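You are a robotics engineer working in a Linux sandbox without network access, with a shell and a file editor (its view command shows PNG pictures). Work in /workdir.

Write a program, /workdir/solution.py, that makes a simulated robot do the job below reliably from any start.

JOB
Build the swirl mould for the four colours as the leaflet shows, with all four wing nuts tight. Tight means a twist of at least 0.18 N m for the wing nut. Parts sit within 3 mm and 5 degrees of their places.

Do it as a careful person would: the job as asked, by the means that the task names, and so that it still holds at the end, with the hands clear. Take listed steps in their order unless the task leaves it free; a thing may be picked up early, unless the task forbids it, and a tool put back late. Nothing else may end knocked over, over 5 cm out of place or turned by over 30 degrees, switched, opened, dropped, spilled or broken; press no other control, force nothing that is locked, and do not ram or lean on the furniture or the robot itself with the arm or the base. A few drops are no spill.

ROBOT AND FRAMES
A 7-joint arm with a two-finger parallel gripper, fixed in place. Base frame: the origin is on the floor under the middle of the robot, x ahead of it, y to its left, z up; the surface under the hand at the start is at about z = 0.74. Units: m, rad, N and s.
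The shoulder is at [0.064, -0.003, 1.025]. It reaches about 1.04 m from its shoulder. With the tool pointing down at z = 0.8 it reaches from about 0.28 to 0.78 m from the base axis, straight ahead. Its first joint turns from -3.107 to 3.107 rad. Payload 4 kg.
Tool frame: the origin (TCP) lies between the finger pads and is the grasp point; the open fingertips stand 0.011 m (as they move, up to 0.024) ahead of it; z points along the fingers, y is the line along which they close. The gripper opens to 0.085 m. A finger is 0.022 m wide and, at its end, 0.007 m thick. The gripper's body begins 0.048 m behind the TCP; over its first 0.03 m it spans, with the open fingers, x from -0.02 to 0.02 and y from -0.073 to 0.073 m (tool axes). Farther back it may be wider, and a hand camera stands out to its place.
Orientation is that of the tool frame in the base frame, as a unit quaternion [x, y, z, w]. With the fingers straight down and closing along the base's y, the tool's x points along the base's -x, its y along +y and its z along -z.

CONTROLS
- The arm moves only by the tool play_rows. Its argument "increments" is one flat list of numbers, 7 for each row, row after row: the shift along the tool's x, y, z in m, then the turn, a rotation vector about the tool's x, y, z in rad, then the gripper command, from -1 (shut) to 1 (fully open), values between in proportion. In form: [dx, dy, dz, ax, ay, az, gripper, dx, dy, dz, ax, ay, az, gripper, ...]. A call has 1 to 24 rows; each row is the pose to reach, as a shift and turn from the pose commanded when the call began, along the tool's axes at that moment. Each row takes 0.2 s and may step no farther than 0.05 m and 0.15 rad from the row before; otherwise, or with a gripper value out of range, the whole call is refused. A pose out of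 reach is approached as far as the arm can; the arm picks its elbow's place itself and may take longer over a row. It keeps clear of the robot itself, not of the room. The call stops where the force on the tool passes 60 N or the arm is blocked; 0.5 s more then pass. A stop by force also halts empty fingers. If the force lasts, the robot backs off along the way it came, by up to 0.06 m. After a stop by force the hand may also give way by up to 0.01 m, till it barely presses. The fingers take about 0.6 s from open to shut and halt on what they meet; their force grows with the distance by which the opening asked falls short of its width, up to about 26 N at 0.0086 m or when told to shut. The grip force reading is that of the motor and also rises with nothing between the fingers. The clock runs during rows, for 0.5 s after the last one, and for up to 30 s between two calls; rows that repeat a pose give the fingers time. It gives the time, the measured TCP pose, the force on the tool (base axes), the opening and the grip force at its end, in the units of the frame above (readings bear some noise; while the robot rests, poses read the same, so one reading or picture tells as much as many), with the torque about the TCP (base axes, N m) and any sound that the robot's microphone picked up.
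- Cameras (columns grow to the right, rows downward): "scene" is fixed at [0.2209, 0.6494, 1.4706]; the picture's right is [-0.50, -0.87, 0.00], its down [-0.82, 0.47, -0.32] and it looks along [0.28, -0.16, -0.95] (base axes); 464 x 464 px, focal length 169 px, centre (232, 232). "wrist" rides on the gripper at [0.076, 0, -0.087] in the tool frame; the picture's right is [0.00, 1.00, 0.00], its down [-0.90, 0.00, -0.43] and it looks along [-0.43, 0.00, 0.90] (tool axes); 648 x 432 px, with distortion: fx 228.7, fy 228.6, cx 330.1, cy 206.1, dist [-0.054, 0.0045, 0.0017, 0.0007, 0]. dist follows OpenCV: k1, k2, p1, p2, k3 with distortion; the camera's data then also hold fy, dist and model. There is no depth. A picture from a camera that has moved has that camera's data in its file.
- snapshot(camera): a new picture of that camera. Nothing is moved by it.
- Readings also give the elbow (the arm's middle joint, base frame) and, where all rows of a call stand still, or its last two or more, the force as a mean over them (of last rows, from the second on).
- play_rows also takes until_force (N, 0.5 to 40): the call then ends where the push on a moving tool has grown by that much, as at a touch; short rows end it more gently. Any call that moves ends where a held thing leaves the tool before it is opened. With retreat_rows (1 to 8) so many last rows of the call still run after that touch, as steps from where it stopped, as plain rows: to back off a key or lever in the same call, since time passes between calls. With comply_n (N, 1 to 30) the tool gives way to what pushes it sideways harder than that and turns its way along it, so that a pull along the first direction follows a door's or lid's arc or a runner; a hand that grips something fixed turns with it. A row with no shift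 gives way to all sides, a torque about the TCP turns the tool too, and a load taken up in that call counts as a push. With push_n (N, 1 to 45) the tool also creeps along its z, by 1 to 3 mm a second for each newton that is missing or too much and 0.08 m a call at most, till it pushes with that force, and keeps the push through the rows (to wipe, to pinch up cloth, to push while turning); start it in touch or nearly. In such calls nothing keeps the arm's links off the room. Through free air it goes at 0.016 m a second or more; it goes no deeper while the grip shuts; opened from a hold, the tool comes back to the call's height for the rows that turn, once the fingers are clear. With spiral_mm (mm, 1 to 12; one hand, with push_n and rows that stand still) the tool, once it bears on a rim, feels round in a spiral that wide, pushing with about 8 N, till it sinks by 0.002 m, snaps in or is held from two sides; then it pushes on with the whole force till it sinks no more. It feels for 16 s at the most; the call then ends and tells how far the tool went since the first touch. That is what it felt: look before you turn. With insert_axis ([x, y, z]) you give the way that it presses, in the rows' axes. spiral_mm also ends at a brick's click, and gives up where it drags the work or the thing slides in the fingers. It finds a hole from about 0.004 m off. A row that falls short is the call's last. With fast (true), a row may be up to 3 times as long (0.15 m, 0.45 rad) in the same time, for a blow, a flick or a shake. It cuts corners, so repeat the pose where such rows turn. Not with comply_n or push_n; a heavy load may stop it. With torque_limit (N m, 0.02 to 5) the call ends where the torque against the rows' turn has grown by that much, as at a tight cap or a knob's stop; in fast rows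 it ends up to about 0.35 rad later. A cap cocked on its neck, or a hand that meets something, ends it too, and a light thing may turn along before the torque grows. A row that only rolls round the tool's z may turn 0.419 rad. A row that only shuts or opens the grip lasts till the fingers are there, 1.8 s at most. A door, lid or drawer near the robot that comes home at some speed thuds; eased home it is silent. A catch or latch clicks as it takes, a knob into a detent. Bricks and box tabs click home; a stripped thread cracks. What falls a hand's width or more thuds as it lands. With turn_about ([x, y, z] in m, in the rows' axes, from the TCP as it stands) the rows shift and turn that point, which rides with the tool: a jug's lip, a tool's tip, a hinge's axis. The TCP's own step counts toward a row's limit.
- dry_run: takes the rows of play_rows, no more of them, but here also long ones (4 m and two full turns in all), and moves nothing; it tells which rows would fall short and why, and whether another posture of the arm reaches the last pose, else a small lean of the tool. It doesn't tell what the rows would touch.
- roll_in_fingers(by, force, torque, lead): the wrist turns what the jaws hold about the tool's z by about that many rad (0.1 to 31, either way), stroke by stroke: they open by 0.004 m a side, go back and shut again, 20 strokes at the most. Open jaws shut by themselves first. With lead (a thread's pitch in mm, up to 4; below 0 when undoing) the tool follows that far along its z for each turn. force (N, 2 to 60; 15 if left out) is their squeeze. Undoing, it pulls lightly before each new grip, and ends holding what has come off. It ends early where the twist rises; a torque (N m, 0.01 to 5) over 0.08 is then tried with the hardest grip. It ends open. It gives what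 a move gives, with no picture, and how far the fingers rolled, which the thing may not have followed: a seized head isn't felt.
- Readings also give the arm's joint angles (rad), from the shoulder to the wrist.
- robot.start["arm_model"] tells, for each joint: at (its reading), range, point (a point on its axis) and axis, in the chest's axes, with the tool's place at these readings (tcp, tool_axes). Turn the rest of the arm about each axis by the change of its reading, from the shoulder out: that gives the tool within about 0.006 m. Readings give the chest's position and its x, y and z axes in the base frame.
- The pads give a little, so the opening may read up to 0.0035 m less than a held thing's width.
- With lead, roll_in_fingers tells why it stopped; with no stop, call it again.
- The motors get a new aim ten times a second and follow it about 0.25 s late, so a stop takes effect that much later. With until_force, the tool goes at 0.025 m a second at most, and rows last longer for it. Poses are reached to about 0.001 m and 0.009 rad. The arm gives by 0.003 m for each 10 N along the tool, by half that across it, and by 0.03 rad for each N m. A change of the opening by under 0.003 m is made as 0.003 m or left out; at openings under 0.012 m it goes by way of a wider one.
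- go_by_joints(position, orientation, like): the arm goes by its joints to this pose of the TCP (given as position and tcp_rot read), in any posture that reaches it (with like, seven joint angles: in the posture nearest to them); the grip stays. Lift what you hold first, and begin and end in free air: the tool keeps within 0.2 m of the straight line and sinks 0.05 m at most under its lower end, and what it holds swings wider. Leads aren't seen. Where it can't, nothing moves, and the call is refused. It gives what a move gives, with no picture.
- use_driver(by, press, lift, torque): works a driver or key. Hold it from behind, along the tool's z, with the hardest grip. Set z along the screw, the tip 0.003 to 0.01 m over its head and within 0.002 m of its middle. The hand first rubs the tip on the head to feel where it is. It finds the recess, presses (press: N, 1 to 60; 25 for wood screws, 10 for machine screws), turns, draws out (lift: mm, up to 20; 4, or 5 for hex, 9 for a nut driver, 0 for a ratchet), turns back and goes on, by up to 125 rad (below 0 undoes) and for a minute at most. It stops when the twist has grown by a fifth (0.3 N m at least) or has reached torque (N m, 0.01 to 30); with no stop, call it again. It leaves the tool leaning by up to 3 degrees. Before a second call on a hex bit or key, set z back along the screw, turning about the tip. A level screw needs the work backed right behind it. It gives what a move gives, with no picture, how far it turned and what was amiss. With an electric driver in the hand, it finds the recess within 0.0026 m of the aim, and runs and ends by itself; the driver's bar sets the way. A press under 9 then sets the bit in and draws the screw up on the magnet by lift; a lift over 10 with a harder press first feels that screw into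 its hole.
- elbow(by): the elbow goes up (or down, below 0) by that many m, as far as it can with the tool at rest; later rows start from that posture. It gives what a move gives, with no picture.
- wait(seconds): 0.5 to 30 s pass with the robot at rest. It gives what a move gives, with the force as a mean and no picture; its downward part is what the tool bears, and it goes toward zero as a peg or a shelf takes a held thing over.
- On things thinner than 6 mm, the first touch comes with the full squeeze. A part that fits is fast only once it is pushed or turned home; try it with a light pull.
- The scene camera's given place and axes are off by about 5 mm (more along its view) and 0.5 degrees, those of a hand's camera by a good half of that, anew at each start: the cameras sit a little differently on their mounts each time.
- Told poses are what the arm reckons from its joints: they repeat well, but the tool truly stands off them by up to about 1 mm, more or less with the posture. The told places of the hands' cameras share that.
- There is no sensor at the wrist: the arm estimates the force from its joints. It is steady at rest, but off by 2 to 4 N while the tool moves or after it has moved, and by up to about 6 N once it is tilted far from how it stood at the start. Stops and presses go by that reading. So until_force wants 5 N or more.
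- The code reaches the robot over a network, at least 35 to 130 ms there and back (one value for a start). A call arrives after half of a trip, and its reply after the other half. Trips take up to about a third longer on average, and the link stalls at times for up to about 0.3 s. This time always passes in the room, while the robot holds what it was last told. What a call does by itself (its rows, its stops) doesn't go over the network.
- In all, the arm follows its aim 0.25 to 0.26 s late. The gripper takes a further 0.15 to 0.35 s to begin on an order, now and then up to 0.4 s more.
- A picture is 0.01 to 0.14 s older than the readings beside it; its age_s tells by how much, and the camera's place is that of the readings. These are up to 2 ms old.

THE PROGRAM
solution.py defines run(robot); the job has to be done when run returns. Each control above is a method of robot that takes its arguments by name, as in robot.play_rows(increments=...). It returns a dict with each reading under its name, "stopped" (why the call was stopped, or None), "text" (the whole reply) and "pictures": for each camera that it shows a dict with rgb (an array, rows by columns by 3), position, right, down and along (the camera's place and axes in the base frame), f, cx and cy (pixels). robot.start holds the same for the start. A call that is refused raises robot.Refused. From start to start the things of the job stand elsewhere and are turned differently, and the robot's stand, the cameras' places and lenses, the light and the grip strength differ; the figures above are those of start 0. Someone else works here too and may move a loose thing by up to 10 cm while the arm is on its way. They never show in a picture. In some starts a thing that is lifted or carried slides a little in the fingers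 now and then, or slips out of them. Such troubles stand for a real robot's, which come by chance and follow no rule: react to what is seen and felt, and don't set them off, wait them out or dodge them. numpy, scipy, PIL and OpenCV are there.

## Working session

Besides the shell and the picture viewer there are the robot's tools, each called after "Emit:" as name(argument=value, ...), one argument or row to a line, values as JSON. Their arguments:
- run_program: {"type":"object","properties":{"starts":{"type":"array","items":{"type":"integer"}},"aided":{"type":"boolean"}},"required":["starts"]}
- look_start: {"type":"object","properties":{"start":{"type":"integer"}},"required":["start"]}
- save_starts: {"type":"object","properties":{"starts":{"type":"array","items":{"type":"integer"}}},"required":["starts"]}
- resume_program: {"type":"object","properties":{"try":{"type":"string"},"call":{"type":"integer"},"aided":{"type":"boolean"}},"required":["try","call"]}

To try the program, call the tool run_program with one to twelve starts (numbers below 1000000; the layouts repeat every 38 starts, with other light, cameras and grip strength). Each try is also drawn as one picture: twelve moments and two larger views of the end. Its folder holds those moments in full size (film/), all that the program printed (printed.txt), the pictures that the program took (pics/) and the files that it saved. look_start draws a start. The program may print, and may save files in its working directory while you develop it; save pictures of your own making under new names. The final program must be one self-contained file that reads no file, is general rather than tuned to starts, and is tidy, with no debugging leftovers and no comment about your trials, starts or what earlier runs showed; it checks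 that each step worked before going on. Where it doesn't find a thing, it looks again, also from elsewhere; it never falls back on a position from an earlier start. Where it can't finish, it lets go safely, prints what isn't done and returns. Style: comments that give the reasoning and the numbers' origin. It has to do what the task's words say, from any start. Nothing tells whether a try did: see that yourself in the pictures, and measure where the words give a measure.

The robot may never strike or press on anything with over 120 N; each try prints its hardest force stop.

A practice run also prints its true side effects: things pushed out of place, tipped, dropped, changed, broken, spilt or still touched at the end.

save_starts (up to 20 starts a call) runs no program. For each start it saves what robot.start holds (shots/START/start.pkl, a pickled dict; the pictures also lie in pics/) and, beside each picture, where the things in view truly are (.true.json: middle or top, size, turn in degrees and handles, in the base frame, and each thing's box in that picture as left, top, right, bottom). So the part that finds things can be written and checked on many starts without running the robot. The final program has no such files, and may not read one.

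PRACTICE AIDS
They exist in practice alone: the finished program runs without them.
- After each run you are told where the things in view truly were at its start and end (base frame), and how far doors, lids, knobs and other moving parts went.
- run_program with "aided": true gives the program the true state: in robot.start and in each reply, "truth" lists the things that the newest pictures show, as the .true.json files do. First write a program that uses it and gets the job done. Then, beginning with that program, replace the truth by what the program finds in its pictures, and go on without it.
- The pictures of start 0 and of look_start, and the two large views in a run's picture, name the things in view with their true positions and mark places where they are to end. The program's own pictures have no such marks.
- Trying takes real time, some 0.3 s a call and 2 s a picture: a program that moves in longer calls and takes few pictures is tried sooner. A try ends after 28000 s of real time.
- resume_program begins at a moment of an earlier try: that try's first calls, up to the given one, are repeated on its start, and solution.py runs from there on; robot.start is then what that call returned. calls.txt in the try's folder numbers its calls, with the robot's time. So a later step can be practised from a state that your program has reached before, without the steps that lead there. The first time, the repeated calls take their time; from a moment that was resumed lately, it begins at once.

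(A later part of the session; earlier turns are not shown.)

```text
[ 0.73  0.56  0.97  1.75  0.   -0.  ] None [0.0003 0.002 ] [ 0.65  0.65 -0.16  1.19  0.09  1.31  1.68] [ 0.73  0.64  0.    1.19 -0.    1.3   1.75] [0.1 1.1 3.1]
[ 0.73  0.56  0.97 -0.   -0.    0.  ] None [0.0002 0.0049] [ 0.86  0.64  0.26  1.2  -0.16  1.31  0.12] [ 0.73  0.64  0.    1.19  0.    1.3  -0.  ] [1.  0.9 2.6]
[ 0.73  0.56  0.97 -1.75  0.    0.  ] None [0.0004 0.0025] [ 1.07  0.69  0.66  1.22 -0.41  1.36 -1.45] [ 0.73  0.64  0.    1.19 -0.    1.3  -1.75] [0.8 0.3 2.9]

start 3: the program ran to its end; ended at 35 s after 25 calls; force stops 0; side effects: none; picture: runs/010_start3/film.png
truly, at the start (base frame, m): mould base middle [0.532, 0.408, 0.796], turned -41.0 degrees; brass pin middle [0.229, 0.396, 0.798], turned -40.0 degrees; brass pin middle [0.267, 0.442, 0.798], turned -40.0 degrees; long mould wall middle [0.132, 0.693, 0.781], turned -84.0 degrees; long mould wall middle [0.206, 0.564, 0.783], turned 50.0 degrees; slotted mould end middle [0.208, 0.465, 0.783], turned 50.0 degrees; slotted mould end middle [0.304, 0.581, 0.783], turned 50.0 degrees; divider middle [0.677, 0.095, 0.796], turned 45.0 degrees; divider middle [0.704, 0.068, 0.796], turned -135.0 degrees; divider middle [0.731, 0.041, 0.796], turned 45.0 degrees; spacer comb middle [0.355, 0.282, 0.754], turned -77.0 degrees; clamp bar middle [0.641, 0.23, 0.76], turned -45.0 degrees; clamp bar middle [0.687, 0.184, 0.76], turned -45.0 degrees; wing nut middle [0.79, -0.021, 0.747], turned 75.0 degrees; mould wall board middle [0.229, 0.545, 0.756], turned -40.0 degrees
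truly, at the end (base frame, m): mould base middle [0.532, 0.408, 0.796], turned -41.0 degrees; brass pin middle [0.229, 0.396, 0.798], turned -40.0 degrees; brass pin middle [0.267, 0.442, 0.798], turned -40.0 degrees; long mould wall middle [0.132, 0.693, 0.781], turned -84.0 degrees; long mould wall middle [0.206, 0.564, 0.783], turned 50.0 degrees; slotted mould end middle [0.208, 0.465, 0.783], turned 50.0 degrees; slotted mould end middle [0.304, 0.581, 0.783], turned 50.0 degrees; divider middle [0.677, 0.095, 0.796], turned 45.0 degrees; divider middle [0.704, 0.068, 0.796], turned -135.0 degrees; divider middle [0.731, 0.041, 0.796], turned 45.0 degrees; spacer comb middle [0.355, 0.282, 0.754], turned -77.0 degrees; clamp bar middle [0.641, 0.23, 0.76], turned -45.0 degrees; clamp bar middle [0.687, 0.184, 0.76], turned -45.0 degrees; wing nut middle [0.79, -0.021, 0.747], turned 75.0 degrees; wing nut middle [0.492, 0.195, 0.747], turned 137.0 degrees; swirl mould leaflet middle [0.654, 0.566, 0.873], turned -48.0 degrees
[-0.4   0.55  1.08  1.57 -0.   -0.  ] None [0.0007 0.0043] [-0.15  0.62  0.58  0.94 -0.33  1.66  1.77] [-0.4   0.6   0.    0.92  0.    1.62  1.57] [-2.5 -1.   0.9]
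[-0.1   0.55  1.08  1.57 -0.   -0.  ] None [0.0007 0.0024] [ 0.12  0.62  0.51  0.94 -0.28  1.65  1.74] [-0.1   0.6   0.    0.92  0.    1.62  1.57] [ 1.4 -2.3  0.8]
[ 0.19  0.55  1.08  1.57 -0.   -0.  ] None [0.0005 0.0054] [ 0.39  0.61  0.44  0.93 -0.24  1.64  1.72] [0.19 0.6  0.   0.92 0.   1.62 1.57] [-0.4 -0.6  0.9]
[ 0.49  0.55  1.08  1.57 -0.   -0.  ] None [0.0007 0.0052] [ 0.65  0.6   0.36  0.94 -0.2   1.63  1.7 ] [0.49 0.6  0.   0.92 0.   1.62 1.57] [-0.2 -0.8  1.4]
[ 0.79  0.55  1.08  1.57 -0.   -0.  ] None [0.0007 0.0063] [ 0.9   0.6   0.25  0.93 -0.13  1.63  1.66] [0.79 0.6  0.   0.92 0.   1.62 1.57] [-0.9 -1.   2.6]
[ 1.08  0.55  1.08  1.57 -0.   -0.  ] None [0.0007 0.0046] [ 1.16  0.6   0.18  0.93 -0.1   1.62  1.63] [1.08 0.6  0.   0.92 0.   1.62 1.57] [-1.1 -1.3  0. ]
[ 1.38  0.55  1.08  1.57 -0.   -0.  ] None [0.0003 0.0055] [ 1.42  0.59  0.09  0.92 -0.05  1.62  1.61] [1.38 0.6  0.   0.92 0.   1.62 1.57] [-0.2 -1.5 -0.2]
[ 1.68  0.55  1.08  1.57 -0.   -0.  ] None [0.0009 0.0052] [ 1.68  0.6   0.02  0.92 -0.    1.62  1.57] [1.68 0.6  0.   0.92 0.   1.62 1.57] [ 1.7 -1.6 -1.4]
[ 1.97  0.55  1.08  1.57 -0.   -0.  ] None [0.0006 0.0032] [ 1.77  0.64 -0.46  0.91  0.26  1.64  1.42] [1.97 0.6  0.   0.92 0.   1.62 1.57] [ 0.1 -0.3 -0.1]
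[ 0.71  0.62  0.97  1.75  0.   -0.  ] None [0.0003 0.002 ] [ 0.63  0.83 -0.2   0.85  0.15  1.48  1.67] [ 0.71  0.82  0.    0.86 -0.    1.47  1.75] [ 0.6 -0.9  1.4]
[ 0.71  0.62  0.97 -0.   -0.    0.  ] None [0.0004 0.0028] [ 0.78  0.82  0.17  0.86 -0.13  1.48  0.07] [ 0.71  0.82  0.    0.86  0.    1.47 -0.  ] [-1.9 -1.9  0.6]
[ 0.71  0.62  0.97 -1.75  0.    0.  ] None [0.0004 0.002 ] [ 0.9   0.84  0.5   0.87 -0.37  1.5  -1.56] [ 0.71  0.82  0.    0.86 -0.    1.47 -1.75] [ 1.  -0.4  0.5]

start 4: the program ran to its end; ended at 34 s after 24 calls; force stops 0; side effects: none; picture: runs/010_start4/film.png
truly, at the start (base frame, m): mould base middle [0.511, 0.483, 0.796], turned -37.0 degrees; brass pin middle [0.207, 0.47, 0.798], turned -44.0 degrees; brass pin middle [0.248, 0.514, 0.798], turned -44.0 degrees; long mould wall middle [0.107, 0.748, 0.781], turned 87.0 degrees; long mould wall middle [0.195, 0.64, 0.783], turned 46.0 degrees; slotted mould end middle [0.191, 0.541, 0.783], turned 46.0 degrees; slotted mould end middle [0.294, 0.649, 0.783], turned 46.0 degrees; divider middle [0.677, 0.165, 0.796], turned 45.0 degrees; divider middle [0.704, 0.139, 0.796], turned -135.0 degrees; divider middle [0.731, 0.112, 0.796], turned 45.0 degrees; spacer comb middle [0.31, 0.392, 0.754], turned 76.0 degrees; clamp bar middle [0.641, 0.301, 0.76], turned -45.0 degrees; clamp bar middle [0.687, 0.255, 0.76], turned -45.0 degrees; wing nut middle [0.477, 0.255, 0.747], turned -22.0 degrees; wing nut middle [0.427, 0.228, 0.747], turned -159.0 degrees; mould wall board middle [0.217, 0.619, 0.756], turned -44.0 degrees
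truly, at the end (base frame, m): mould base middle [0.511, 0.483, 0.796], turned -37.0 degrees; brass pin middle [0.207, 0.47, 0.798], turned -44.0 degrees; brass pin middle [0.248, 0.514, 0.798], turned -44.0 degrees; long mould wall middle [0.107, 0.748, 0.781], turned 87.0 degrees; long mould wall middle [0.195, 0.64, 0.783], turned 46.0 degrees; slotted mould end middle [0.191, 0.541, 0.783], turned 46.0 degrees; slotted mould end middle [0.294, 0.649, 0.783], turned 46.0 degrees; divider middle [0.677, 0.165, 0.796], turned 45.0 degrees; divider middle [0.704, 0.139, 0.796], turned -135.0 degrees; divider middle [0.731, 0.112, 0.796], turned 45.0 degrees; spacer comb middle [0.31, 0.392, 0.754], turned 76.0 degrees; clamp bar middle [0.641, 0.301, 0.76], turned -45.0 degrees; clamp bar middle [0.687, 0.255, 0.76], turned -45.0 degrees; wing nut middle [0.477, 0.255, 0.747], turned -22.0 degrees; wing nut middle [0.427, 0.228, 0.747], turned -159.0 degrees; swirl mould leaflet middle [0.721, 0.636, 0.873], turned -55.0 degrees
[-0.4   0.55  1.08  1.57 -0.   -0.  ] None [0.0007 0.0028] [-0.19  0.61  0.48  0.94 -0.27  1.65  1.74] [-0.4   0.6   0.    0.92  0.    1.62  1.57] [1.1 0.8 0.1]
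[-0.1   0.55  1.08  1.57 -0.   -0.  ] None [0.0008 0.002 ] [ 0.08  0.61  0.42  0.94 -0.23  1.64  1.72] [-0.1   0.6   0.    0.92  0.    1.62  1.57] [ 0.4 -0.4 -0.7]
[ 0.19  0.55  1.08  1.57 -0.   -0.  ] None [0.0003 0.0029] [ 0.35  0.6   0.34  0.93 -0.19  1.64  1.69] [0.19 0.6  0.   0.92 0.   1.62 1.57] [ 3.4 -0.7  0.5]
[ 0.49  0.55  1.08  1.57 -0.   -0.  ] None [0.0003 0.0027] [ 0.59  0.6   0.23  0.93 -0.12  1.63  1.65] [0.49 0.6  0.   0.92 0.   1.62 1.57] [ 0.6 -1.  -0.4]
[ 0.79  0.55  1.08  1.57 -0.   -0.  ] None [0.0008 0.0005] [ 0.86  0.6   0.16  0.92 -0.09  1.63  1.62] [0.79 0.6  0.   0.92 0.   1.62 1.57] [ 1.1 -0.4 -0.3]
[ 1.08  0.55  1.08  1.57 -0.   -0.  ] None [0.0005 0.0083] [ 1.12  0.59  0.08  0.93 -0.04  1.62  1.6 ] [1.08 0.6  0.   0.92 0.   1.62 1.57] [ 1.5 -1.3  0. ]
[ 1.38  0.55  1.08  1.57 -0.   -0.  ] None [0.0011 0.0048] [ 1.38  0.6   0.01  0.92 -0.    1.62  1.57] [1.38 0.6  0.   0.92 0.   1.62 1.57] [0.8 1.1 0. ]
[ 1.68  0.55  1.08  1.57 -0.   -0.  ] None [0.0007 0.0062] [ 1.63  0.6  -0.1   0.92  0.06  1.63  1.53] [1.68 0.6  0.   0.92 0.   1.62 1.57] [ 1.6  1.5 -0.9]
[ 1.97  0.55  1.08  1.57 -0.   -0.  ] None [0.0007 0.0041] [ 1.77  0.63 -0.46  0.92  0.26  1.64  1.41] [1.97 0.6  0.   0.92 0.   1.62 1.57] [1.5 0.  0.5]
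[ 0.82  0.62  0.97  1.75  0.   -0.  ] None [0.0008 0.0023] [ 0.74  0.83 -0.22  0.85  0.17  1.48  1.66] [ 0.82  0.82  0.    0.86 -0.    1.47  1.75] [ 0.7 -0.9 -0.8]
[ 0.82  0.62  0.97 -0.   -0.    0.  ] None [0.0004 0.0045] [ 0.87  0.82  0.14  0.86 -0.11  1.47  0.06] [0.82 0.82 0.   0.86 0.   1.47 0.  ] [ 1.5  0.4 -0.7]
[ 0.82  0.62  0.97 -1.75  0.    0.  ] None [0.0012 0.0011] [ 1.    0.84  0.48  0.87 -0.35  1.5  -1.57] [ 0.82  0.82  0.    0.86 -0.    1.47 -1.75] [1.4 1.1 0.6]

start 5: the program ran to its end; ended at 34 s after 25 calls; force stops 0; side effects: none; picture: runs/010_start5/film.png
truly, at the start (base frame, m): mould base middle [0.779, 0.013, 0.796], turned -96.0 degrees; brass pin middle [0.518, 0.216, 0.798], turned -88.0 degrees; brass pin middle [0.578, 0.218, 0.798], turned -88.0 degrees; long mould wall middle [0.752, 0.547, 0.775], turned 28.0 degrees; long mould wall middle [0.628, 0.345, 0.783], turned 2.0 degrees; slotted mould end middle [0.555, 0.277, 0.783], turned 2.0 degrees; slotted mould end middle [0.705, 0.283, 0.783], turned 2.0 degrees; divider middle [0.646, -0.312, 0.796], turned 0.0 degrees; divider middle [0.646, -0.35, 0.796], turned -180.0 degrees; divider middle [0.646, -0.388, 0.796], turned 0.0 degrees; spacer comb middle [0.659, 0.427, 0.762], turned -170.0 degrees; clamp bar middle [0.716, -0.19, 0.76], turned -90.0 degrees; clamp bar middle [0.716, -0.255, 0.76], turned -90.0 degrees; wing nut middle [0.596, 0.134, 0.747], turned -85.0 degrees; wing nut middle [0.628, -0.252, 0.755], turned -108.0 degrees; wing nut middle [0.505, -0.045, 0.747], turned 50.0 degrees
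truly, at the end (base frame, m): mould base middle [0.779, 0.013, 0.796], turned -96.0 degrees; brass pin middle [0.518, 0.216, 0.798], turned -88.0 degrees; brass pin middle [0.578, 0.218, 0.798], turned -88.0 degrees; long mould wall middle [0.752, 0.547, 0.775], turned 28.0 degrees; long mould wall middle [0.628, 0.345, 0.783], turned 2.0 degrees; slotted mould end middle [0.555, 0.277, 0.783], turned 2.0 degrees; slotted mould end middle [0.705, 0.283, 0.783], turned 2.0 degrees; divider middle [0.646, -0.312, 0.796], turned 0.0 degrees; divider middle [0.646, -0.35, 0.796], turned -180.0 degrees; divider middle [0.646, -0.388, 0.796], turned 0.0 degrees; spacer comb middle [0.659, 0.427, 0.762], turned -170.0 degrees; clamp bar middle [0.716, -0.19, 0.76], turned -90.0 degrees; clamp bar middle [0.716, -0.255, 0.76], turned -90.0 degrees; wing nut middle [0.596, 0.134, 0.747], turned -85.0 degrees; wing nut middle [0.505, -0.045, 0.747], turned 50.0 degrees; swirl mould leaflet middle [1.024, 0.021, 0.873], turned -94.0 degrees
[-1.19  0.55  1.08  1.57 -0.   -0.  ] None [0.0007 0.004 ] [-1.34  0.62 -0.34  0.92  0.19  1.63  1.46] [-1.19  0.6   0.    0.92  0.    1.62  1.57] [0.9 2.1 0.6]
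[-0.89  0.55  1.08  1.57 -0.   -0.  ] None [0.0001 0.0039] [-1.08  0.64 -0.43  0.9   0.25  1.65  1.43] [-0.89  0.6   0.    0.92  0.    1.62  1.57] [ 0.1 -0.1  1.3]
[-0.59  0.55  1.08  1.57  0.   -0.  ] None [0.0003 0.0061] [-0.8   0.64 -0.48  0.91  0.29  1.65  1.4 ] [-0.59  0.6   0.    0.92 -0.    1.62  1.57] [-0.2  0.2  1.6]
[-0.3   0.55  1.08  1.57 -0.   -0.  ] None [0.0003 0.0074] [-0.52  0.65 -0.53  0.9   0.32  1.66  1.38] [-0.3   0.6   0.    0.92  0.    1.62  1.57] [-1.7 -0.3  1.6]
[ 0.    0.55  1.08  1.57 -0.   -0.  ] None [0.0007 0.0045] [-0.26  0.66 -0.62  0.91  0.37  1.66  1.36] [0.   0.6  0.   0.92 0.   1.62 1.57] [ 0.  -1.4  2.6]
[ 0.3   0.55  1.08  1.57 -0.   -0.  ] None [0.0011 0.0062] [ 0.01  0.68 -0.7   0.91  0.42  1.66  1.33] [0.3  0.6  0.   0.92 0.   1.62 1.57] [ 0.3 -0.4  0.8]
[ 0.59  0.55  1.08  1.57 -0.   -0.  ] None [0.0006 0.0046] [ 0.3   0.69 -0.73  0.9   0.44  1.69  1.31] [0.59 0.6  0.   0.92 0.   1.62 1.57] [-0.7 -1.7  0.9]
[ 0.89  0.55  1.08  1.57  0.   -0.  ] None [0.0006 0.0045] [ 0.58  0.7  -0.78  0.91  0.47  1.69  1.3 ] [ 0.89  0.6   0.    0.92 -0.    1.62  1.57] [0.8 0.5 1.6]
[ 1.19  0.55  1.08  1.57 -0.   -0.  ] None [0.0012 0.0062] [ 0.86  0.72 -0.84  0.9   0.52  1.7   1.27] [1.19 0.6  0.   0.92 0.   1.62 1.57] [-0.3  2.   1. ]
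[ 0.02  0.62  0.97  1.75  0.   -0.  ] None [0.0009 0.0063] [-0.2   0.9  -0.63  0.83  0.47  1.53  1.52] [ 0.02  0.82  0.    0.86 -0.    1.47  1.75] [-1.1  0.5  1.3]
[ 0.02  0.62  0.97 -0.   -0.    0.  ] None [0.001  0.0001] [-0.09  0.84 -0.3   0.84  0.22  1.48 -0.11] [ 0.02  0.82  0.    0.86  0.    1.47 -0.  ] [0.6 0.1 1.2]
[ 0.02  0.62  0.97 -1.75  0.    0.  ] None [0.001  0.0045] [ 0.05  0.82  0.08  0.86 -0.06  1.46 -1.71] [ 0.02  0.82  0.    0.86 -0.    1.47 -1.75] [0.  0.6 0.4]

start 6: the program ran to its end; ended at 33 s after 24 calls; force stops 0; side effects: none; picture: runs/010_start6/film.png
truly, at the start (base frame, m): mould base middle [0.552, 0.435, 0.796], turned -51.0 degrees; brass pin middle [0.248, 0.432, 0.798], turned -45.0 degrees; brass pin middle [0.291, 0.474, 0.798], turned -45.0 degrees; long mould wall middle [0.088, 0.734, 0.775], turned 18.0 degrees; long mould wall middle [0.224, 0.58, 0.783], turned -137.0 degrees; slotted mould end middle [0.234, 0.503, 0.783], turned 45.0 degrees; slotted mould end middle [0.34, 0.609, 0.783], turned 45.0 degrees; divider middle [0.713, 0.13, 0.796], turned 45.0 degrees; divider middle [0.74, 0.103, 0.796], turned -135.0 degrees; divider middle [0.767, 0.076, 0.796], turned 45.0 degrees; spacer comb middle [0.355, 0.303, 0.754], turned 170.0 degrees; clamp bar middle [0.676, 0.266, 0.76], turned -45.0 degrees; clamp bar middle [0.722, 0.22, 0.76], turned -45.0 degrees; wing nut middle [0.824, -0.026, 0.747], turned 138.0 degrees; wing nut middle [0.637, 0.135, 0.758], turned -50.0 degrees; wing nut middle [0.482, 0.269, 0.747], turned 31.0 degrees
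truly, at the end (base frame, m): mould base middle [0.552, 0.435, 0.796], turned -51.0 degrees; brass pin middle [0.248, 0.432, 0.798], turned -45.0 degrees; brass pin middle [0.291, 0.474, 0.798], turned -45.0 degrees; long mould wall middle [0.088, 0.734, 0.775], turned 18.0 degrees; long mould wall middle [0.224, 0.58, 0.783], turned -137.0 degrees; slotted mould end middle [0.234, 0.503, 0.783], turned 45.0 degrees; slotted mould end middle [0.34, 0.609, 0.783], turned 45.0 degrees; divider middle [0.713, 0.13, 0.796], turned 45.0 degrees; divider middle [0.74, 0.103, 0.796], turned -135.0 degrees; divider middle [0.767, 0.076, 0.796], turned 45.0 degrees; spacer comb middle [0.355, 0.303, 0.754], turned 170.0 degrees; clamp bar middle [0.676, 0.266, 0.76], turned -45.0 degrees; clamp bar middle [0.722, 0.22, 0.76], turned -45.0 degrees; wing nut middle [0.824, -0.026, 0.747], turned 138.0 degrees; wing nut middle [0.482, 0.269, 0.747], turned 31.0 degrees; wing nut middle [0.559, 0.179, 0.755], turned 140.0 degrees
[-0.4   0.55  1.08  1.57 -0.   -0.  ] None [0.0004 0.0045] [-0.43  0.6  -0.05  0.92  0.02  1.63  1.56] [-0.4   0.6   0.    0.92  0.    1.62  1.57] [-0.5  3.5  0.3]
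[-0.1   0.55  1.08  1.57 -0.   -0.  ] None [0.0006 0.0045] [-0.17  0.6  -0.13  0.92  0.08  1.63  1.52] [-0.1   0.6   0.    0.92  0.    1.62  1.57] [-0.5  1.4  0.7]
[ 0.19  0.55  1.08  1.57 -0.   -0.  ] None [0.0005 0.004 ] [ 0.09  0.61 -0.22  0.91  0.13  1.63  1.49] [0.19 0.6  0.   0.92 0.   1.62 1.57] [ 0.6 -1.2  1.4]
[ 0.49  0.55  1.08  1.57 -0.   -0.  ] None [0.0006 0.0048] [ 0.35  0.62 -0.3   0.91  0.18  1.64  1.47] [0.49 0.6  0.   0.92 0.   1.62 1.57] [-1.7 -0.1  0.6]
[ 0.79  0.55  1.08  1.57 -0.   -0.  ] None [0.0006 0.0045] [ 0.62  0.62 -0.38  0.92  0.22  1.63  1.44] [0.79 0.6  0.   0.92 0.   1.62 1.57] [0.7 1.1 2. ]
[ 1.08  0.55  1.08  1.57 -0.   -0.  ] None [0.0007 0.005 ] [ 0.9   0.63 -0.42  0.92  0.25  1.64  1.42] [1.08 0.6  0.   0.92 0.   1.62 1.57] [-0.9 -0.2  3.7]
[ 1.38  0.55  1.08  1.57 -0.   -0.  ] None [0.0009 0.0077] [ 1.17  0.64 -0.5   0.9   0.3   1.65  1.4 ] [1.38 0.6  0.   0.92 0.   1.62 1.57] [1.6 2.  0.5]
[ 1.68  0.55  1.08  1.57 -0.   -0.  ] None [0.0009 0.0064] [ 1.44  0.66 -0.57  0.91  0.34  1.66  1.37] [1.68 0.6  0.   0.92 0.   1.62 1.57] [0.5 1.2 2.2]
[ 1.97  0.55  1.08  1.57 -0.   -0.  ] None [0.0017 0.0052] [ 1.7   0.66 -0.64  0.91  0.38  1.66  1.35] [1.97 0.6  0.   0.92 0.   1.62 1.57] [1.5 1.5 1.9]
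[ 0.72  0.62  0.97  1.75  0.   -0.  ] None [0.0006 0.003 ] [ 0.58  0.85 -0.39  0.84  0.29  1.49  1.6 ] [ 0.72  0.82  0.    0.86 -0.    1.47  1.75] [1.  0.8 0.7]
[ 0.72  0.62  0.97  0.   -0.    0.  ] None [0.0012 0.002 ] [ 0.71  0.82 -0.04  0.86  0.03  1.47 -0.01] [ 0.72  0.82  0.    0.86  0.    1.47 -0.  ] [-0.7  0.7  1.5]
[ 0.72  0.62  0.97 -1.75  0.    0.  ] None [0.0007 0.0033] [ 0.86  0.82  0.35  0.87 -0.26  1.48 -1.61] [ 0.72  0.82  0.    0.86 -0.    1.47 -1.75] [ 2.5  1.3 -0.3]

start 7: the program ran to its end; ended at 31 s after 24 calls; force stops 0; side effects: none; picture: runs/010_start7/film.png
truly, at the start (base frame, m): mould base middle [0.566, 0.446, 0.796], turned -41.0 degrees; brass pin middle [0.252, 0.424, 0.798], turned -43.0 degrees; brass pin middle [0.293, 0.468, 0.798], turned -43.0 degrees; long mould wall middle [0.152, 0.773, 0.775], turned 36.0 degrees; long mould wall middle [0.239, 0.593, 0.783], turned 47.0 degrees; slotted mould end middle [0.235, 0.494, 0.783], turned 47.0 degrees; slotted mould end middle [0.338, 0.604, 0.783], turned 47.0 degrees; divider middle [0.715, 0.137, 0.796], turned 43.0 degrees; divider middle [0.742, 0.109, 0.796], turned -137.0 degrees; divider middle [0.768, 0.082, 0.796], turned 43.0 degrees; spacer comb middle [0.415, 0.573, 0.762], turned 33.0 degrees; clamp bar middle [0.682, 0.273, 0.76], turned -47.0 degrees; clamp bar middle [0.727, 0.226, 0.76], turned -47.0 degrees; wing nut middle [0.397, 0.218, 0.747], turned 39.0 degrees; wing nut middle [0.64, 0.144, 0.758], turned -52.0 degrees; wing nut middle [0.392, 0.392, 0.747], turned 142.0 degrees
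truly, at the end (base frame, m): mould base middle [0.566, 0.446, 0.796], turned -41.0 degrees; brass pin middle [0.252, 0.424, 0.798], turned -43.0 degrees; brass pin middle [0.293, 0.468, 0.798], turned -43.0 degrees; long mould wall middle [0.152, 0.773, 0.775], turned 36.0 degrees; long mould wall middle [0.239, 0.593, 0.783], turned 47.0 degrees; slotted mould end middle [0.235, 0.494, 0.783], turned 47.0 degrees; slotted mould end middle [0.338, 0.604, 0.783], turned 47.0 degrees; divider middle [0.715, 0.137, 0.796], turned 43.0 degrees; divider middle [0.742, 0.109, 0.796], turned -137.0 degrees; divider middle [0.768, 0.082, 0.796], turned 43.0 degrees; spacer comb middle [0.415, 0.573, 0.762], turned 33.0 degrees; clamp bar middle [0.682, 0.273, 0.76], turned -47.0 degrees; clamp bar middle [0.727, 0.226, 0.76], turned -47.0 degrees; wing nut middle [0.397, 0.218, 0.747], turned 39.0 degrees; wing nut middle [0.392, 0.392, 0.747], turned 142.0 degrees; wing nut middle [0.465, 0.121, 0.747], turned 158.0 degrees
[-0.4   0.55  1.08  1.57 -0.   -0.  ] None [0.0009 0.006 ] [-0.3   0.6   0.23  0.93 -0.13  1.63  1.65] [-0.4   0.6   0.    0.92  0.    1.62  1.57] [0.  0.3 0.6]
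[-0.1   0.55  1.08  1.57 -0.   -0.  ] None [0.001  0.0024] [-0.02  0.6   0.18  0.93 -0.1   1.63  1.63] [-0.1   0.6   0.    0.92  0.    1.62  1.57] [ 0.4 -1.5  0.4]
[ 0.19  0.55  1.08  1.57 -0.   -0.  ] None [0.0005 0.003 ] [ 0.22  0.6   0.07  0.92 -0.04  1.62  1.6 ] [0.19 0.6  0.   0.92 0.   1.62 1.57] [ 0.9 -0.3  0.7]
[ 0.49  0.55  1.08  1.57 -0.   -0.  ] None [0.001  0.0052] [0.49 0.6  0.   0.92 0.   1.62 1.57] [0.49 0.6  0.   0.92 0.   1.62 1.57] [ 0.9  0.4 -0.6]
[ 0.79  0.55  1.08  1.57 -0.   -0.  ] None [0.0002 0.0029] [ 0.74  0.6  -0.09  0.92  0.06  1.63  1.54] [0.79 0.6  0.   0.92 0.   1.62 1.57] [ 0.9 -0.4  1.2]
[ 1.08  0.55  1.08  1.57 -0.   -0.  ] None [0.0004 0.005 ] [ 1.01  0.6  -0.15  0.92  0.09  1.63  1.52] [1.08 0.6  0.   0.92 0.   1.62 1.57] [ 0.9 -0.3  0.1]
[ 1.38  0.55  1.08  1.57 -0.   -0.  ] None [0.0007 0.0048] [ 1.27  0.61 -0.25  0.91  0.15  1.63  1.48] [1.38 0.6  0.   0.92 0.   1.62 1.57] [-0.6 -1.   0.4]
[ 1.68  0.55  1.08  1.57 -0.   -0.  ] None [0.0007 0.0052] [ 1.54  0.62 -0.31  0.91  0.18  1.64  1.46] [1.68 0.6  0.   0.92 0.   1.62 1.57] [ 0.5 -0.2  1. ]
[ 1.97  0.55  1.08  1.57 -0.   -0.  ] None [0.0006 0.0029] [ 1.77  0.64 -0.46  0.91  0.27  1.64  1.41] [1.97 0.6  0.   0.92 0.   1.62 1.57] [ 0.9  0.3 -0.3]
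[ 0.72  0.62  0.97  1.75  0.   -0.  ] None [0.0006 0.0092] [ 0.64  0.84 -0.21  0.84  0.15  1.48  1.68] [ 0.72  0.82  0.    0.86 -0.    1.47  1.75] [ 0.  -0.2 -0.5]
[ 0.72  0.62  0.97  0.   -0.   -0.  ] None [0.0005 0.0043] [ 0.78  0.82  0.17  0.86 -0.12  1.47  0.07] [ 0.72  0.82  0.    0.86  0.    1.47 -0.  ] [-0.3  0.   1.5]
[ 0.72  0.62  0.97 -1.75  0.    0.  ] None [0.0005 0.0043] [ 0.91  0.84  0.5   0.88 -0.36  1.5  -1.56] [ 0.72  0.82  0.    0.86 -0.    1.47 -1.75] [0.5 0.8 0.9]

start 8: the program ran to its end; ended at 33 s after 24 calls; force stops 0; side effects: none; picture: runs/010_start8/film.png
truly, at the start (base frame, m): mould base middle [0.5, 0.52, 0.796], turned -50.0 degrees; brass pin middle [0.186, 0.515, 0.798], turned -49.0 degrees; brass pin middle [0.231, 0.554, 0.798], turned -49.0 degrees; long mould wall middle [0.139, 0.774, 0.783], turned 61.0 degrees; long mould wall middle [0.19, 0.684, 0.783], turned 41.0 degrees; slotted mould end middle [0.176, 0.586, 0.783], turned 41.0 degrees; slotted mould end middle [0.289, 0.685, 0.783], turned 41.0 degrees; divider middle [0.642, 0.201, 0.796], turned 45.0 degrees; divider middle [0.669, 0.174, 0.796], turned -135.0 degrees; divider middle [0.696, 0.147, 0.796], turned 45.0 degrees; spacer comb middle [0.324, 0.341, 0.754], turned -171.0 degrees; clamp bar middle [0.605, 0.336, 0.76], turned -45.0 degrees; clamp bar middle [0.651, 0.29, 0.76], turned -45.0 degrees; wing nut middle [0.767, 0.277, 0.755], turned -87.0 degrees; wing nut middle [0.573, 0.217, 0.755], turned 153.0 degrees; wing nut middle [0.382, 0.272, 0.747], turned -136.0 degrees
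truly, at the end (base frame, m): mould base middle [0.5, 0.52, 0.796], turned -50.0 degrees; brass pin middle [0.186, 0.515, 0.798], turned -49.0 degrees; long mould wall middle [0.139, 0.774, 0.783], turned 61.0 degrees; long mould wall middle [0.19, 0.684, 0.783], turned 41.0 degrees; slotted mould end middle [0.176, 0.586, 0.783], turned 41.0 degrees; slotted mould end middle [0.289, 0.685, 0.783], turned 41.0 degrees; divider middle [0.642, 0.201, 0.796], turned 45.0 degrees; divider middle [0.669, 0.174, 0.796], turned -135.0 degrees; divider middle [0.696, 0.147, 0.796], turned 45.0 degrees; spacer comb middle [0.324, 0.341, 0.754], turned -171.0 degrees; clamp bar middle [0.605, 0.336, 0.76], turned -45.0 degrees; clamp bar middle [0.651, 0.29, 0.76], turned -45.0 degrees; wing nut middle [0.767, 0.277, 0.755], turned -87.0 degrees; wing nut middle [0.382, 0.272, 0.747], turned -136.0 degrees; swirl mould leaflet middle [0.637, 0.726, 0.873], turned -42.0 degrees; divider board middle [0.623, 0.22, 0.753], turned -45.0 degrees
[-0.4   0.55  1.08  1.57 -0.   -0.  ] None [0.001  0.0028] [-0.11  0.64  0.68  0.94 -0.39  1.67  1.81] [-0.4   0.6   0.    0.92  0.    1.62  1.57] [0.1 1.8 1.1]
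[-0.1   0.55  1.08  1.57 -0.   -0.  ] None [0.0014 0.0047] [ 0.16  0.62  0.6   0.94 -0.33  1.66  1.78] [-0.1   0.6   0.    0.92  0.    1.62  1.57] [-1.3  1.9 -0.2]
[ 0.19  0.55  1.08  1.57 -0.   -0.  ] None [0.0009 0.004 ] [ 0.42  0.61  0.52  0.94 -0.29  1.65  1.75] [0.19 0.6  0.   0.92 0.   1.62 1.57] [0.5 2.8 0.1]
[ 0.49  0.55  1.08  1.57 -0.   -0.  ] None [0.0002 0.002 ] [ 0.69  0.61  0.44  0.94 -0.24  1.64  1.72] [0.49 0.6  0.   0.92 0.   1.62 1.57] [0.2 0.6 0.7]
[ 0.79  0.55  1.08  1.57 -0.   -0.  ] None [0.0011 0.0054] [ 0.95  0.6   0.36  0.94 -0.2   1.63  1.7 ] [0.79 0.6  0.   0.92 0.   1.62 1.57] [0.3 2.7 0.7]
[ 1.08  0.55  1.08  1.57 -0.   -0.  ] None [0.0007 0.0046] [ 1.21  0.6   0.28  0.93 -0.16  1.63  1.67] [1.08 0.6  0.   0.92 0.   1.62 1.57] [1.4 0.8 0.5]
[ 1.38  0.55  1.08  1.57 -0.   -0.  ] None [0.0011 0.0068] [ 1.47  0.59  0.2   0.93 -0.11  1.62  1.64] [1.38 0.6  0.   0.92 0.   1.62 1.57] [-0.6  2.1  0.4]
[ 1.68  0.55  1.08  1.57 -0.   -0.  ] None [0.0007 0.0039] [ 1.73  0.6   0.12  0.92 -0.06  1.63  1.61] [1.68 0.6  0.   0.92 0.   1.62 1.57] [ 0.3  0.8 -1.5]
[ 1.97  0.55  1.08  1.57 -0.   -0.  ] None [0.0008 0.0083] [ 1.78  0.64 -0.45  0.9   0.27  1.65  1.42] [1.97 0.6  0.   0.92 0.   1.62 1.57] [ 1.1  1.8 -0.7]
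[ 0.87  0.62  0.97  1.75  0.   -0.  ] None [0.0018 0.0082] [ 0.78  0.84 -0.23  0.84  0.17  1.48  1.67] [ 0.87  0.82  0.    0.86 -0.    1.47  1.75] [ 2.3  2.8 -0.6]
[ 0.87  0.62  0.97 -0.   -0.   -0.  ] None [0.001 0.004] [ 0.92  0.82  0.14  0.85 -0.11  1.48  0.06] [ 0.87  0.82  0.    0.86  0.    1.47 -0.  ] [-0.6  3.2 -0.8]
[ 0.87  0.62  0.97 -1.75  0.    0.  ] None [0.0007 0.0013] [ 1.04  0.84  0.47  0.87 -0.35  1.5  -1.57] [ 0.87  0.82  0.    0.86 -0.    1.47 -1.75] [0.5 4.5 0.5]

start 9: the program ran to its end; ended at 34 s after 25 calls; force stops 0; side effects: none; picture: runs/010_start9/film.png
truly, at the start (base frame, m): mould base middle [0.422, 0.443, 0.796], turned -45.0 degrees; brass pin middle [0.162, 0.464, 0.798], turned -44.0 degrees; brass pin middle [0.204, 0.507, 0.798], turned -44.0 degrees; long mould wall middle [0.048, 0.657, 0.783], turned 36.0 degrees; long mould wall middle [0.152, 0.634, 0.783], turned 46.0 degrees; slotted mould end middle [0.147, 0.534, 0.783], turned 46.0 degrees; slotted mould end middle [0.251, 0.642, 0.783], turned 46.0 degrees; divider middle [0.608, 0.173, 0.796], turned 44.0 degrees; divider middle [0.635, 0.145, 0.796], turned -136.0 degrees; divider middle [0.661, 0.118, 0.796], turned 44.0 degrees; spacer comb middle [0.317, 0.649, 0.762], turned -126.0 degrees; clamp bar middle [0.574, 0.309, 0.76], turned -46.0 degrees; clamp bar middle [0.619, 0.262, 0.76], turned -46.0 degrees; wing nut middle [0.285, 0.295, 0.747], turned -174.0 degrees; wing nut middle [0.533, 0.179, 0.758], turned -51.0 degrees; wing nut middle [0.258, 0.435, 0.747], turned -146.0 degrees
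truly, at the end (base frame, m): mould base middle [0.422, 0.443, 0.796], turned -45.0 degrees; brass pin middle [0.162, 0.464, 0.798], turned -44.0 degrees; brass pin middle [0.204, 0.507, 0.798], turned -44.0 degrees; long mould wall middle [0.048, 0.657, 0.783], turned 36.0 degrees; long mould wall middle [0.152, 0.634, 0.783], turned 46.0 degrees; slotted mould end middle [0.147, 0.534, 0.783], turned 46.0 degrees; slotted mould end middle [0.251, 0.642, 0.783], turned 46.0 degrees; divider middle [0.608, 0.173, 0.796], turned 44.0 degrees; divider middle [0.635, 0.145, 0.796], turned -136.0 degrees; divider middle [0.661, 0.118, 0.796], turned 44.0 degrees; spacer comb middle [0.317, 0.649, 0.762], turned -126.0 degrees; clamp bar middle [0.574, 0.309, 0.76], turned -46.0 degrees; clamp bar middle [0.619, 0.262, 0.76], turned -46.0 degrees; wing nut middle [0.285, 0.295, 0.747], turned -174.0 degrees; wing nut middle [0.258, 0.435, 0.747], turned -146.0 degrees; wing nut middle [0.684, 0.048, 0.747], turned 179.0 degrees
[-0.4   0.55  1.08  1.57 -0.   -0.  ] None [0.0006 0.0057] [-0.11  0.64  0.67  0.94 -0.38  1.67  1.81] [-0.4   0.6   0.    0.92  0.    1.62  1.57] [-0.3  1.2  0.7]
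[-0.1   0.55  1.08  1.57 -0.   -0.  ] None [0.0007 0.0073] [ 0.17  0.63  0.6   0.94 -0.33  1.66  1.78] [-0.1   0.6   0.    0.92  0.    1.62  1.57] [-0.4  0.4  1.2]
[ 0.19  0.55  1.08  1.57 -0.   -0.  ] None [0.0003 0.003 ] [ 0.43  0.62  0.52  0.94 -0.29  1.65  1.75] [0.19 0.6  0.   0.92 0.   1.62 1.57] [-0.5  0.2  0.6]
[ 0.49  0.55  1.08  1.57 -0.   -0.  ] None [0.0007 0.0033] [ 0.69  0.61  0.44  0.93 -0.25  1.64  1.73] [0.49 0.6  0.   0.92 0.   1.62 1.57] [ 0.9 -0.5 -1.3]
[ 0.79  0.55  1.08  1.57 -0.   -0.  ] None [0.0005 0.0037] [ 0.95  0.6   0.37  0.93 -0.2   1.64  1.7 ] [0.79 0.6  0.   0.92 0.   1.62 1.57] [ 0.   0.9 -0.1]
[ 1.08  0.55  1.08  1.57 -0.   -0.  ] None [0.0004 0.0045] [ 1.21  0.6   0.29  0.93 -0.16  1.63  1.67] [1.08 0.6  0.   0.92 0.   1.62 1.57] [0.3 1.2 0. ]
[ 1.38  0.55  1.08  1.57 -0.   -0.  ] None [0.0007 0.0037] [ 1.47  0.6   0.21  0.92 -0.11  1.63  1.64] [1.38 0.6  0.   0.92 0.   1.62 1.57] [ 0.5  1.  -0.7]
[ 1.68  0.55  1.08  1.57 -0.   -0.  ] None [0.0008 0.0029] [ 1.73  0.59  0.12  0.92 -0.07  1.63  1.61] [1.68 0.6  0.   0.92 0.   1.62 1.57] [0.  1.1 1.2]
[ 1.97  0.55  1.08  1.57 -0.   -0.  ] None [0.001  0.0052] [ 1.78  0.63 -0.44  0.91  0.26  1.64  1.42] [1.97 0.6  0.   0.92 0.   1.62 1.57] [ 0.6  1.9 -0.1]
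[ 0.89  0.57  0.97  1.75  0.   -0.  ] None [0.0005 0.0045] [ 0.78  0.7  -0.2   1.11  0.12  1.35  1.66] [ 0.89  0.68  0.    1.12 -0.    1.34  1.75] [-0.7  0.2  0.4]
[ 0.89  0.57  0.97  0.   -0.   -0.  ] None [0.0006 0.0084] [ 0.98  0.68  0.21  1.12 -0.14  1.35  0.09] [ 0.89  0.68  0.    1.12  0.    1.34 -0.  ] [ 0.9  0.3 -0.6]
[ 0.89  0.57  0.97 -1.75  0.    0.  ] None [0.0007 0.0021] [ 1.18  0.72  0.6   1.13 -0.39  1.39 -1.48] [ 0.89  0.68  0.    1.12 -0.    1.34 -1.75] [0.1 0.  0.8]

start 10: the program ran to its end; ended at 31 s after 24 calls; force stops 0; side effects: none; picture: runs/010_start10/film.png
truly, at the start (base frame, m): mould base middle [0.503, 0.377, 0.796], turned -38.0 degrees; long mould wall middle [0.17, 0.603, 0.783], turned 44.0 degrees; long mould wall middle [0.207, 0.542, 0.783], turned -146.0 degrees; slotted mould end middle [0.207, 0.457, 0.783], turned 44.0 degrees; slotted mould end middle [0.315, 0.561, 0.783], turned 44.0 degrees; divider middle [0.677, 0.095, 0.796], turned 45.0 degrees; divider middle [0.704, 0.068, 0.796], turned -135.0 degrees; divider middle [0.731, 0.041, 0.796], turned 45.0 degrees; clamp bar middle [0.641, 0.23, 0.76], turned -45.0 degrees; clamp bar middle [0.687, 0.184, 0.76], turned -45.0 degrees; wing nut middle [0.439, 0.154, 0.747], turned 143.0 degrees; wing nut middle [0.602, 0.1, 0.758], turned -50.0 degrees; wing nut middle [0.329, 0.31, 0.747], turned 125.0 degrees; divider board middle [0.658, 0.114, 0.753], turned -45.0 degrees; swirl mould leaflet middle [0.735, 0.561, 0.873], turned -45.0 degrees
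truly, at the end (base frame, m): mould base middle [0.503, 0.377, 0.796], turned -38.0 degrees; brass pin middle [0.22, 0.386, 0.798], turned -46.0 degrees; brass pin middle [0.263, 0.428, 0.798], turned -46.0 degrees; long mould wall middle [0.17, 0.603, 0.783], turned 44.0 degrees; long mould wall middle [0.207, 0.542, 0.783], turned -146.0 degrees; slotted mould end middle [0.207, 0.457, 0.783], turned 44.0 degrees; slotted mould end middle [0.315, 0.561, 0.783], turned 44.0 degrees; divider middle [0.677, 0.095, 0.796], turned 45.0 degrees; divider middle [0.704, 0.068, 0.796], turned -135.0 degrees; divider middle [0.731, 0.041, 0.796], turned 45.0 degrees; clamp bar middle [0.641, 0.23, 0.76], turned -45.0 degrees; clamp bar middle [0.687, 0.184, 0.76], turned -45.0 degrees; wing nut middle [0.439, 0.154, 0.747], turned 143.0 degrees; wing nut middle [0.329, 0.31, 0.747], turned 125.0 degrees; swirl mould leaflet middle [0.735, 0.561, 0.873], turned -45.0 degrees; divider board middle [0.658, 0.114, 0.753], turned -45.0 degrees
[-0.4   0.55  1.08  1.57 -0.   -0.  ] None [0.0007 0.0063] [-0.34  0.59  0.15  0.94 -0.08  1.62  1.62] [-0.4   0.6   0.    0.92  0.    1.62  1.57] [0.2 0.7 0.4]
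[-0.1   0.55  1.08  1.57 -0.   -0.  ] None [0.0002 0.0072] [-0.08  0.6   0.05  0.92 -0.02  1.63  1.58] [-0.1   0.6   0.    0.92  0.    1.62  1.57] [ 0.1 -2.6 -0.7]
[ 0.19  0.55  1.08  1.57 -0.   -0.  ] None [0.0005 0.0057] [ 0.17  0.6  -0.05  0.92  0.03  1.62  1.55] [0.19 0.6  0.   0.92 0.   1.62 1.57] [-0.5 -1.4 -0.3]
[ 0.49  0.55  1.08  1.57 -0.   -0.  ] None [0.0005 0.0063] [ 0.44  0.6  -0.11  0.92  0.07  1.62  1.53] [0.49 0.6  0.   0.92 0.   1.62 1.57] [-0.3  0.3  0. ]
[ 0.79  0.55  1.08  1.57 -0.   -0.  ] None [0.0006 0.0045] [ 0.7   0.61 -0.2   0.92  0.12  1.63  1.5 ] [0.79 0.6  0.   0.92 0.   1.62 1.57] [0.1 0.3 1. ]
[ 1.08  0.55  1.08  1.57 -0.   -0.  ] None [0.0002 0.0058] [ 0.97  0.61 -0.25  0.92  0.15  1.63  1.48] [1.08 0.6  0.   0.92 0.   1.62 1.57] [ 0.9 -1.8  0.9]
[ 1.38  0.55  1.08  1.57 -0.   -0.  ] None [0.0006 0.0063] [ 1.23  0.62 -0.34  0.91  0.2   1.64  1.45] [1.38 0.6  0.   0.92 0.   1.62 1.57] [ 2.2 -1.5  0.3]
[ 1.68  0.55  1.08  1.57 -0.   -0.  ] None [0.0007 0.0042] [ 1.49  0.63 -0.43  0.91  0.25  1.64  1.42] [1.68 0.6  0.   0.92 0.   1.62 1.57] [-0.3 -1.2  0.3]
[ 1.97  0.55  1.08  1.57 -0.   -0.  ] None [0.0003 0.0061] [ 1.77  0.64 -0.47  0.91  0.28  1.65  1.41] [1.97 0.6  0.   0.92 0.   1.62 1.57] [ 0.8 -0.2 -0.1]
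[ 0.71  0.58  0.97  1.75  0.   -0.  ] None [0.0006 0.002 ] [ 0.6   0.72 -0.21  1.06  0.14  1.37  1.66] [ 0.71  0.71  0.    1.07 -0.    1.36  1.75] [-0.4 -0.9  1.9]
[ 0.71  0.58  0.97  0.   -0.   -0.  ] None [0.001 0.004] [ 0.79  0.71  0.19  1.07 -0.13  1.37  0.08] [0.71 0.71 0.   1.07 0.   1.36 0.  ] [-1.7 -1.1 -1.4]
[ 0.71  0.58  0.97 -1.75  0.    0.  ] None [0.0007 0.0051] [ 0.97  0.75  0.58  1.08 -0.39  1.41 -1.49] [ 0.71  0.71  0.    1.07 -0.    1.36 -1.75] [-0.2 -1.4 -0.2]

start 11: the program ran to its end; ended at 31 s after 24 calls; force stops 0; side effects: none; picture: runs/010_start11/film.png
truly, at the start (base frame, m): mould base middle [0.555, 0.466, 0.796], turned -44.0 degrees; brass pin middle [0.23, 0.418, 0.798], turned -46.0 degrees; brass pin middle [0.273, 0.46, 0.798], turned -46.0 degrees; long mould wall middle [0.155, 0.713, 0.75], turned 44.0 degrees; long mould wall middle [0.225, 0.587, 0.783], turned 44.0 degrees; slotted mould end middle [0.217, 0.489, 0.783], turned 44.0 degrees; slotted mould end middle [0.324, 0.593, 0.783], turned 44.0 degrees; divider middle [0.705, 0.131, 0.796], turned 48.0 degrees; divider middle [0.734, 0.106, 0.796], turned -132.0 degrees; divider middle [0.762, 0.081, 0.796], turned 48.0 degrees; spacer comb middle [0.352, 0.384, 0.754], turned -85.0 degrees; clamp bar middle [0.66, 0.265, 0.76], turned -42.0 degrees; clamp bar middle [0.709, 0.222, 0.76], turned -42.0 degrees; wing nut middle [0.426, 0.253, 0.747], turned -146.0 degrees; wing nut middle [0.664, 0.132, 0.755], turned -145.0 degrees; wing nut middle [0.41, 0.172, 0.747], turned -52.0 degrees
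truly, at the end (base frame, m): mould base middle [0.555, 0.466, 0.796], turned -44.0 degrees; brass pin middle [0.23, 0.418, 0.798], turned -46.0 degrees; brass pin middle [0.273, 0.46, 0.798], turned -46.0 degrees; long mould wall middle [0.155, 0.713, 0.75], turned 44.0 degrees; long mould wall middle [0.225, 0.587, 0.783], turned 44.0 degrees; slotted mould end middle [0.217, 0.489, 0.783], turned 44.0 degrees; slotted mould end middle [0.324, 0.593, 0.783], turned 44.0 degrees; divider middle [0.705, 0.131, 0.796], turned 48.0 degrees; divider middle [0.734, 0.106, 0.796], turned -132.0 degrees; divider middle [0.762, 0.081, 0.796], turned 48.0 degrees; spacer comb middle [0.352, 0.384, 0.754], turned -85.0 degrees; clamp bar middle [0.66, 0.265, 0.76], turned -42.0 degrees; clamp bar middle [0.709, 0.222, 0.76], turned -42.0 degrees; wing nut middle [0.426, 0.253, 0.747], turned -146.0 degrees; wing nut middle [0.41, 0.172, 0.747], turned -52.0 degrees; wing nut middle [0.527, 0.254, 0.747], turned -102.0 degrees
[-0.4   0.55  1.08  1.57 -0.   -0.  ] None [0.0003 0.0057] [-0.42  0.6  -0.04  0.92  0.01  1.63  1.56] [-0.4   0.6   0.    0.92  0.    1.62  1.57] [-1.1  0.5 -1.3]
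[-0.1   0.55  1.08  1.57 -0.   -0.  ] None [0.001  0.0035] [-0.16  0.6  -0.12  0.92  0.07  1.62  1.53] [-0.1   0.6   0.    0.92  0.    1.62  1.57] [-0.1 -1.4 -0.3]
[ 0.19  0.55  1.08  1.57 -0.   -0.  ] None [0.0008 0.004 ] [ 0.1   0.61 -0.21  0.92  0.12  1.63  1.5 ] [0.19 0.6  0.   0.92 0.   1.62 1.57] [-0.5 -1.1 -0.8]
[ 0.49  0.55  1.08  1.57 -0.   -0.  ] None [0.0007 0.0048] [ 0.36  0.62 -0.29  0.91  0.17  1.64  1.47] [0.49 0.6  0.   0.92 0.   1.62 1.57] [-0.9  0.6 -0.5]
[ 0.79  0.55  1.08  1.57 -0.   -0.  ] None [0.0005 0.0056] [ 0.64  0.62 -0.34  0.9   0.2   1.64  1.46] [0.79 0.6  0.   0.92 0.   1.62 1.57] [-1.1 -0.4  0.4]
[ 1.08  0.55  1.08  1.57 -0.   -0.  ] None [0.0007 0.006 ] [ 0.9   0.63 -0.42  0.92  0.24  1.64  1.43] [1.08 0.6  0.   0.92 0.   1.62 1.57] [-0.8  0.6 -0.5]
[ 1.38  0.55  1.08  1.57 -0.   -0.  ] None [0.0005 0.0037] [ 1.17  0.64 -0.49  0.91  0.29  1.64  1.4 ] [1.38 0.6  0.   0.92 0.   1.62 1.57] [-0.3  0.5  0.1]
[ 1.68  0.55  1.08  1.57 -0.   -0.  ] None [0.0003 0.0034] [ 1.44  0.65 -0.56  0.91  0.33  1.66  1.37] [1.68 0.6  0.   0.92 0.   1.62 1.57] [-0.1  0.   1. ]
[ 1.97  0.55  1.08  1.57 -0.   -0.  ] None [0.0008 0.0034] [ 1.71  0.67 -0.63  0.9   0.37  1.67  1.35] [1.97 0.6  0.   0.92 0.   1.62 1.57] [0.1 0.1 0. ]
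[ 0.76  0.62  0.97  1.75  0.   -0.  ] None [0.0004 0.0094] [ 0.61  0.86 -0.39  0.84  0.29  1.49  1.61] [ 0.76  0.82  0.    0.86 -0.    1.47  1.75] [-1.4  0.5 -1.1]
[ 0.76  0.62  0.97 -0.   -0.    0.  ] None [0.0008 0.004 ] [ 0.75  0.82 -0.    0.85  0.    1.47 -0.  ] [0.76 0.82 0.   0.86 0.   1.47 0.  ] [-1.2  0.2 -0.1]
[ 0.76  0.62  0.97 -1.75  0.    0.  ] None [0.0009 0.0038] [ 0.88  0.83  0.34  0.86 -0.25  1.49 -1.62] [ 0.76  0.82  0.    0.86 -0.    1.47 -1.75] [-1.   1.1 -0.7]
```

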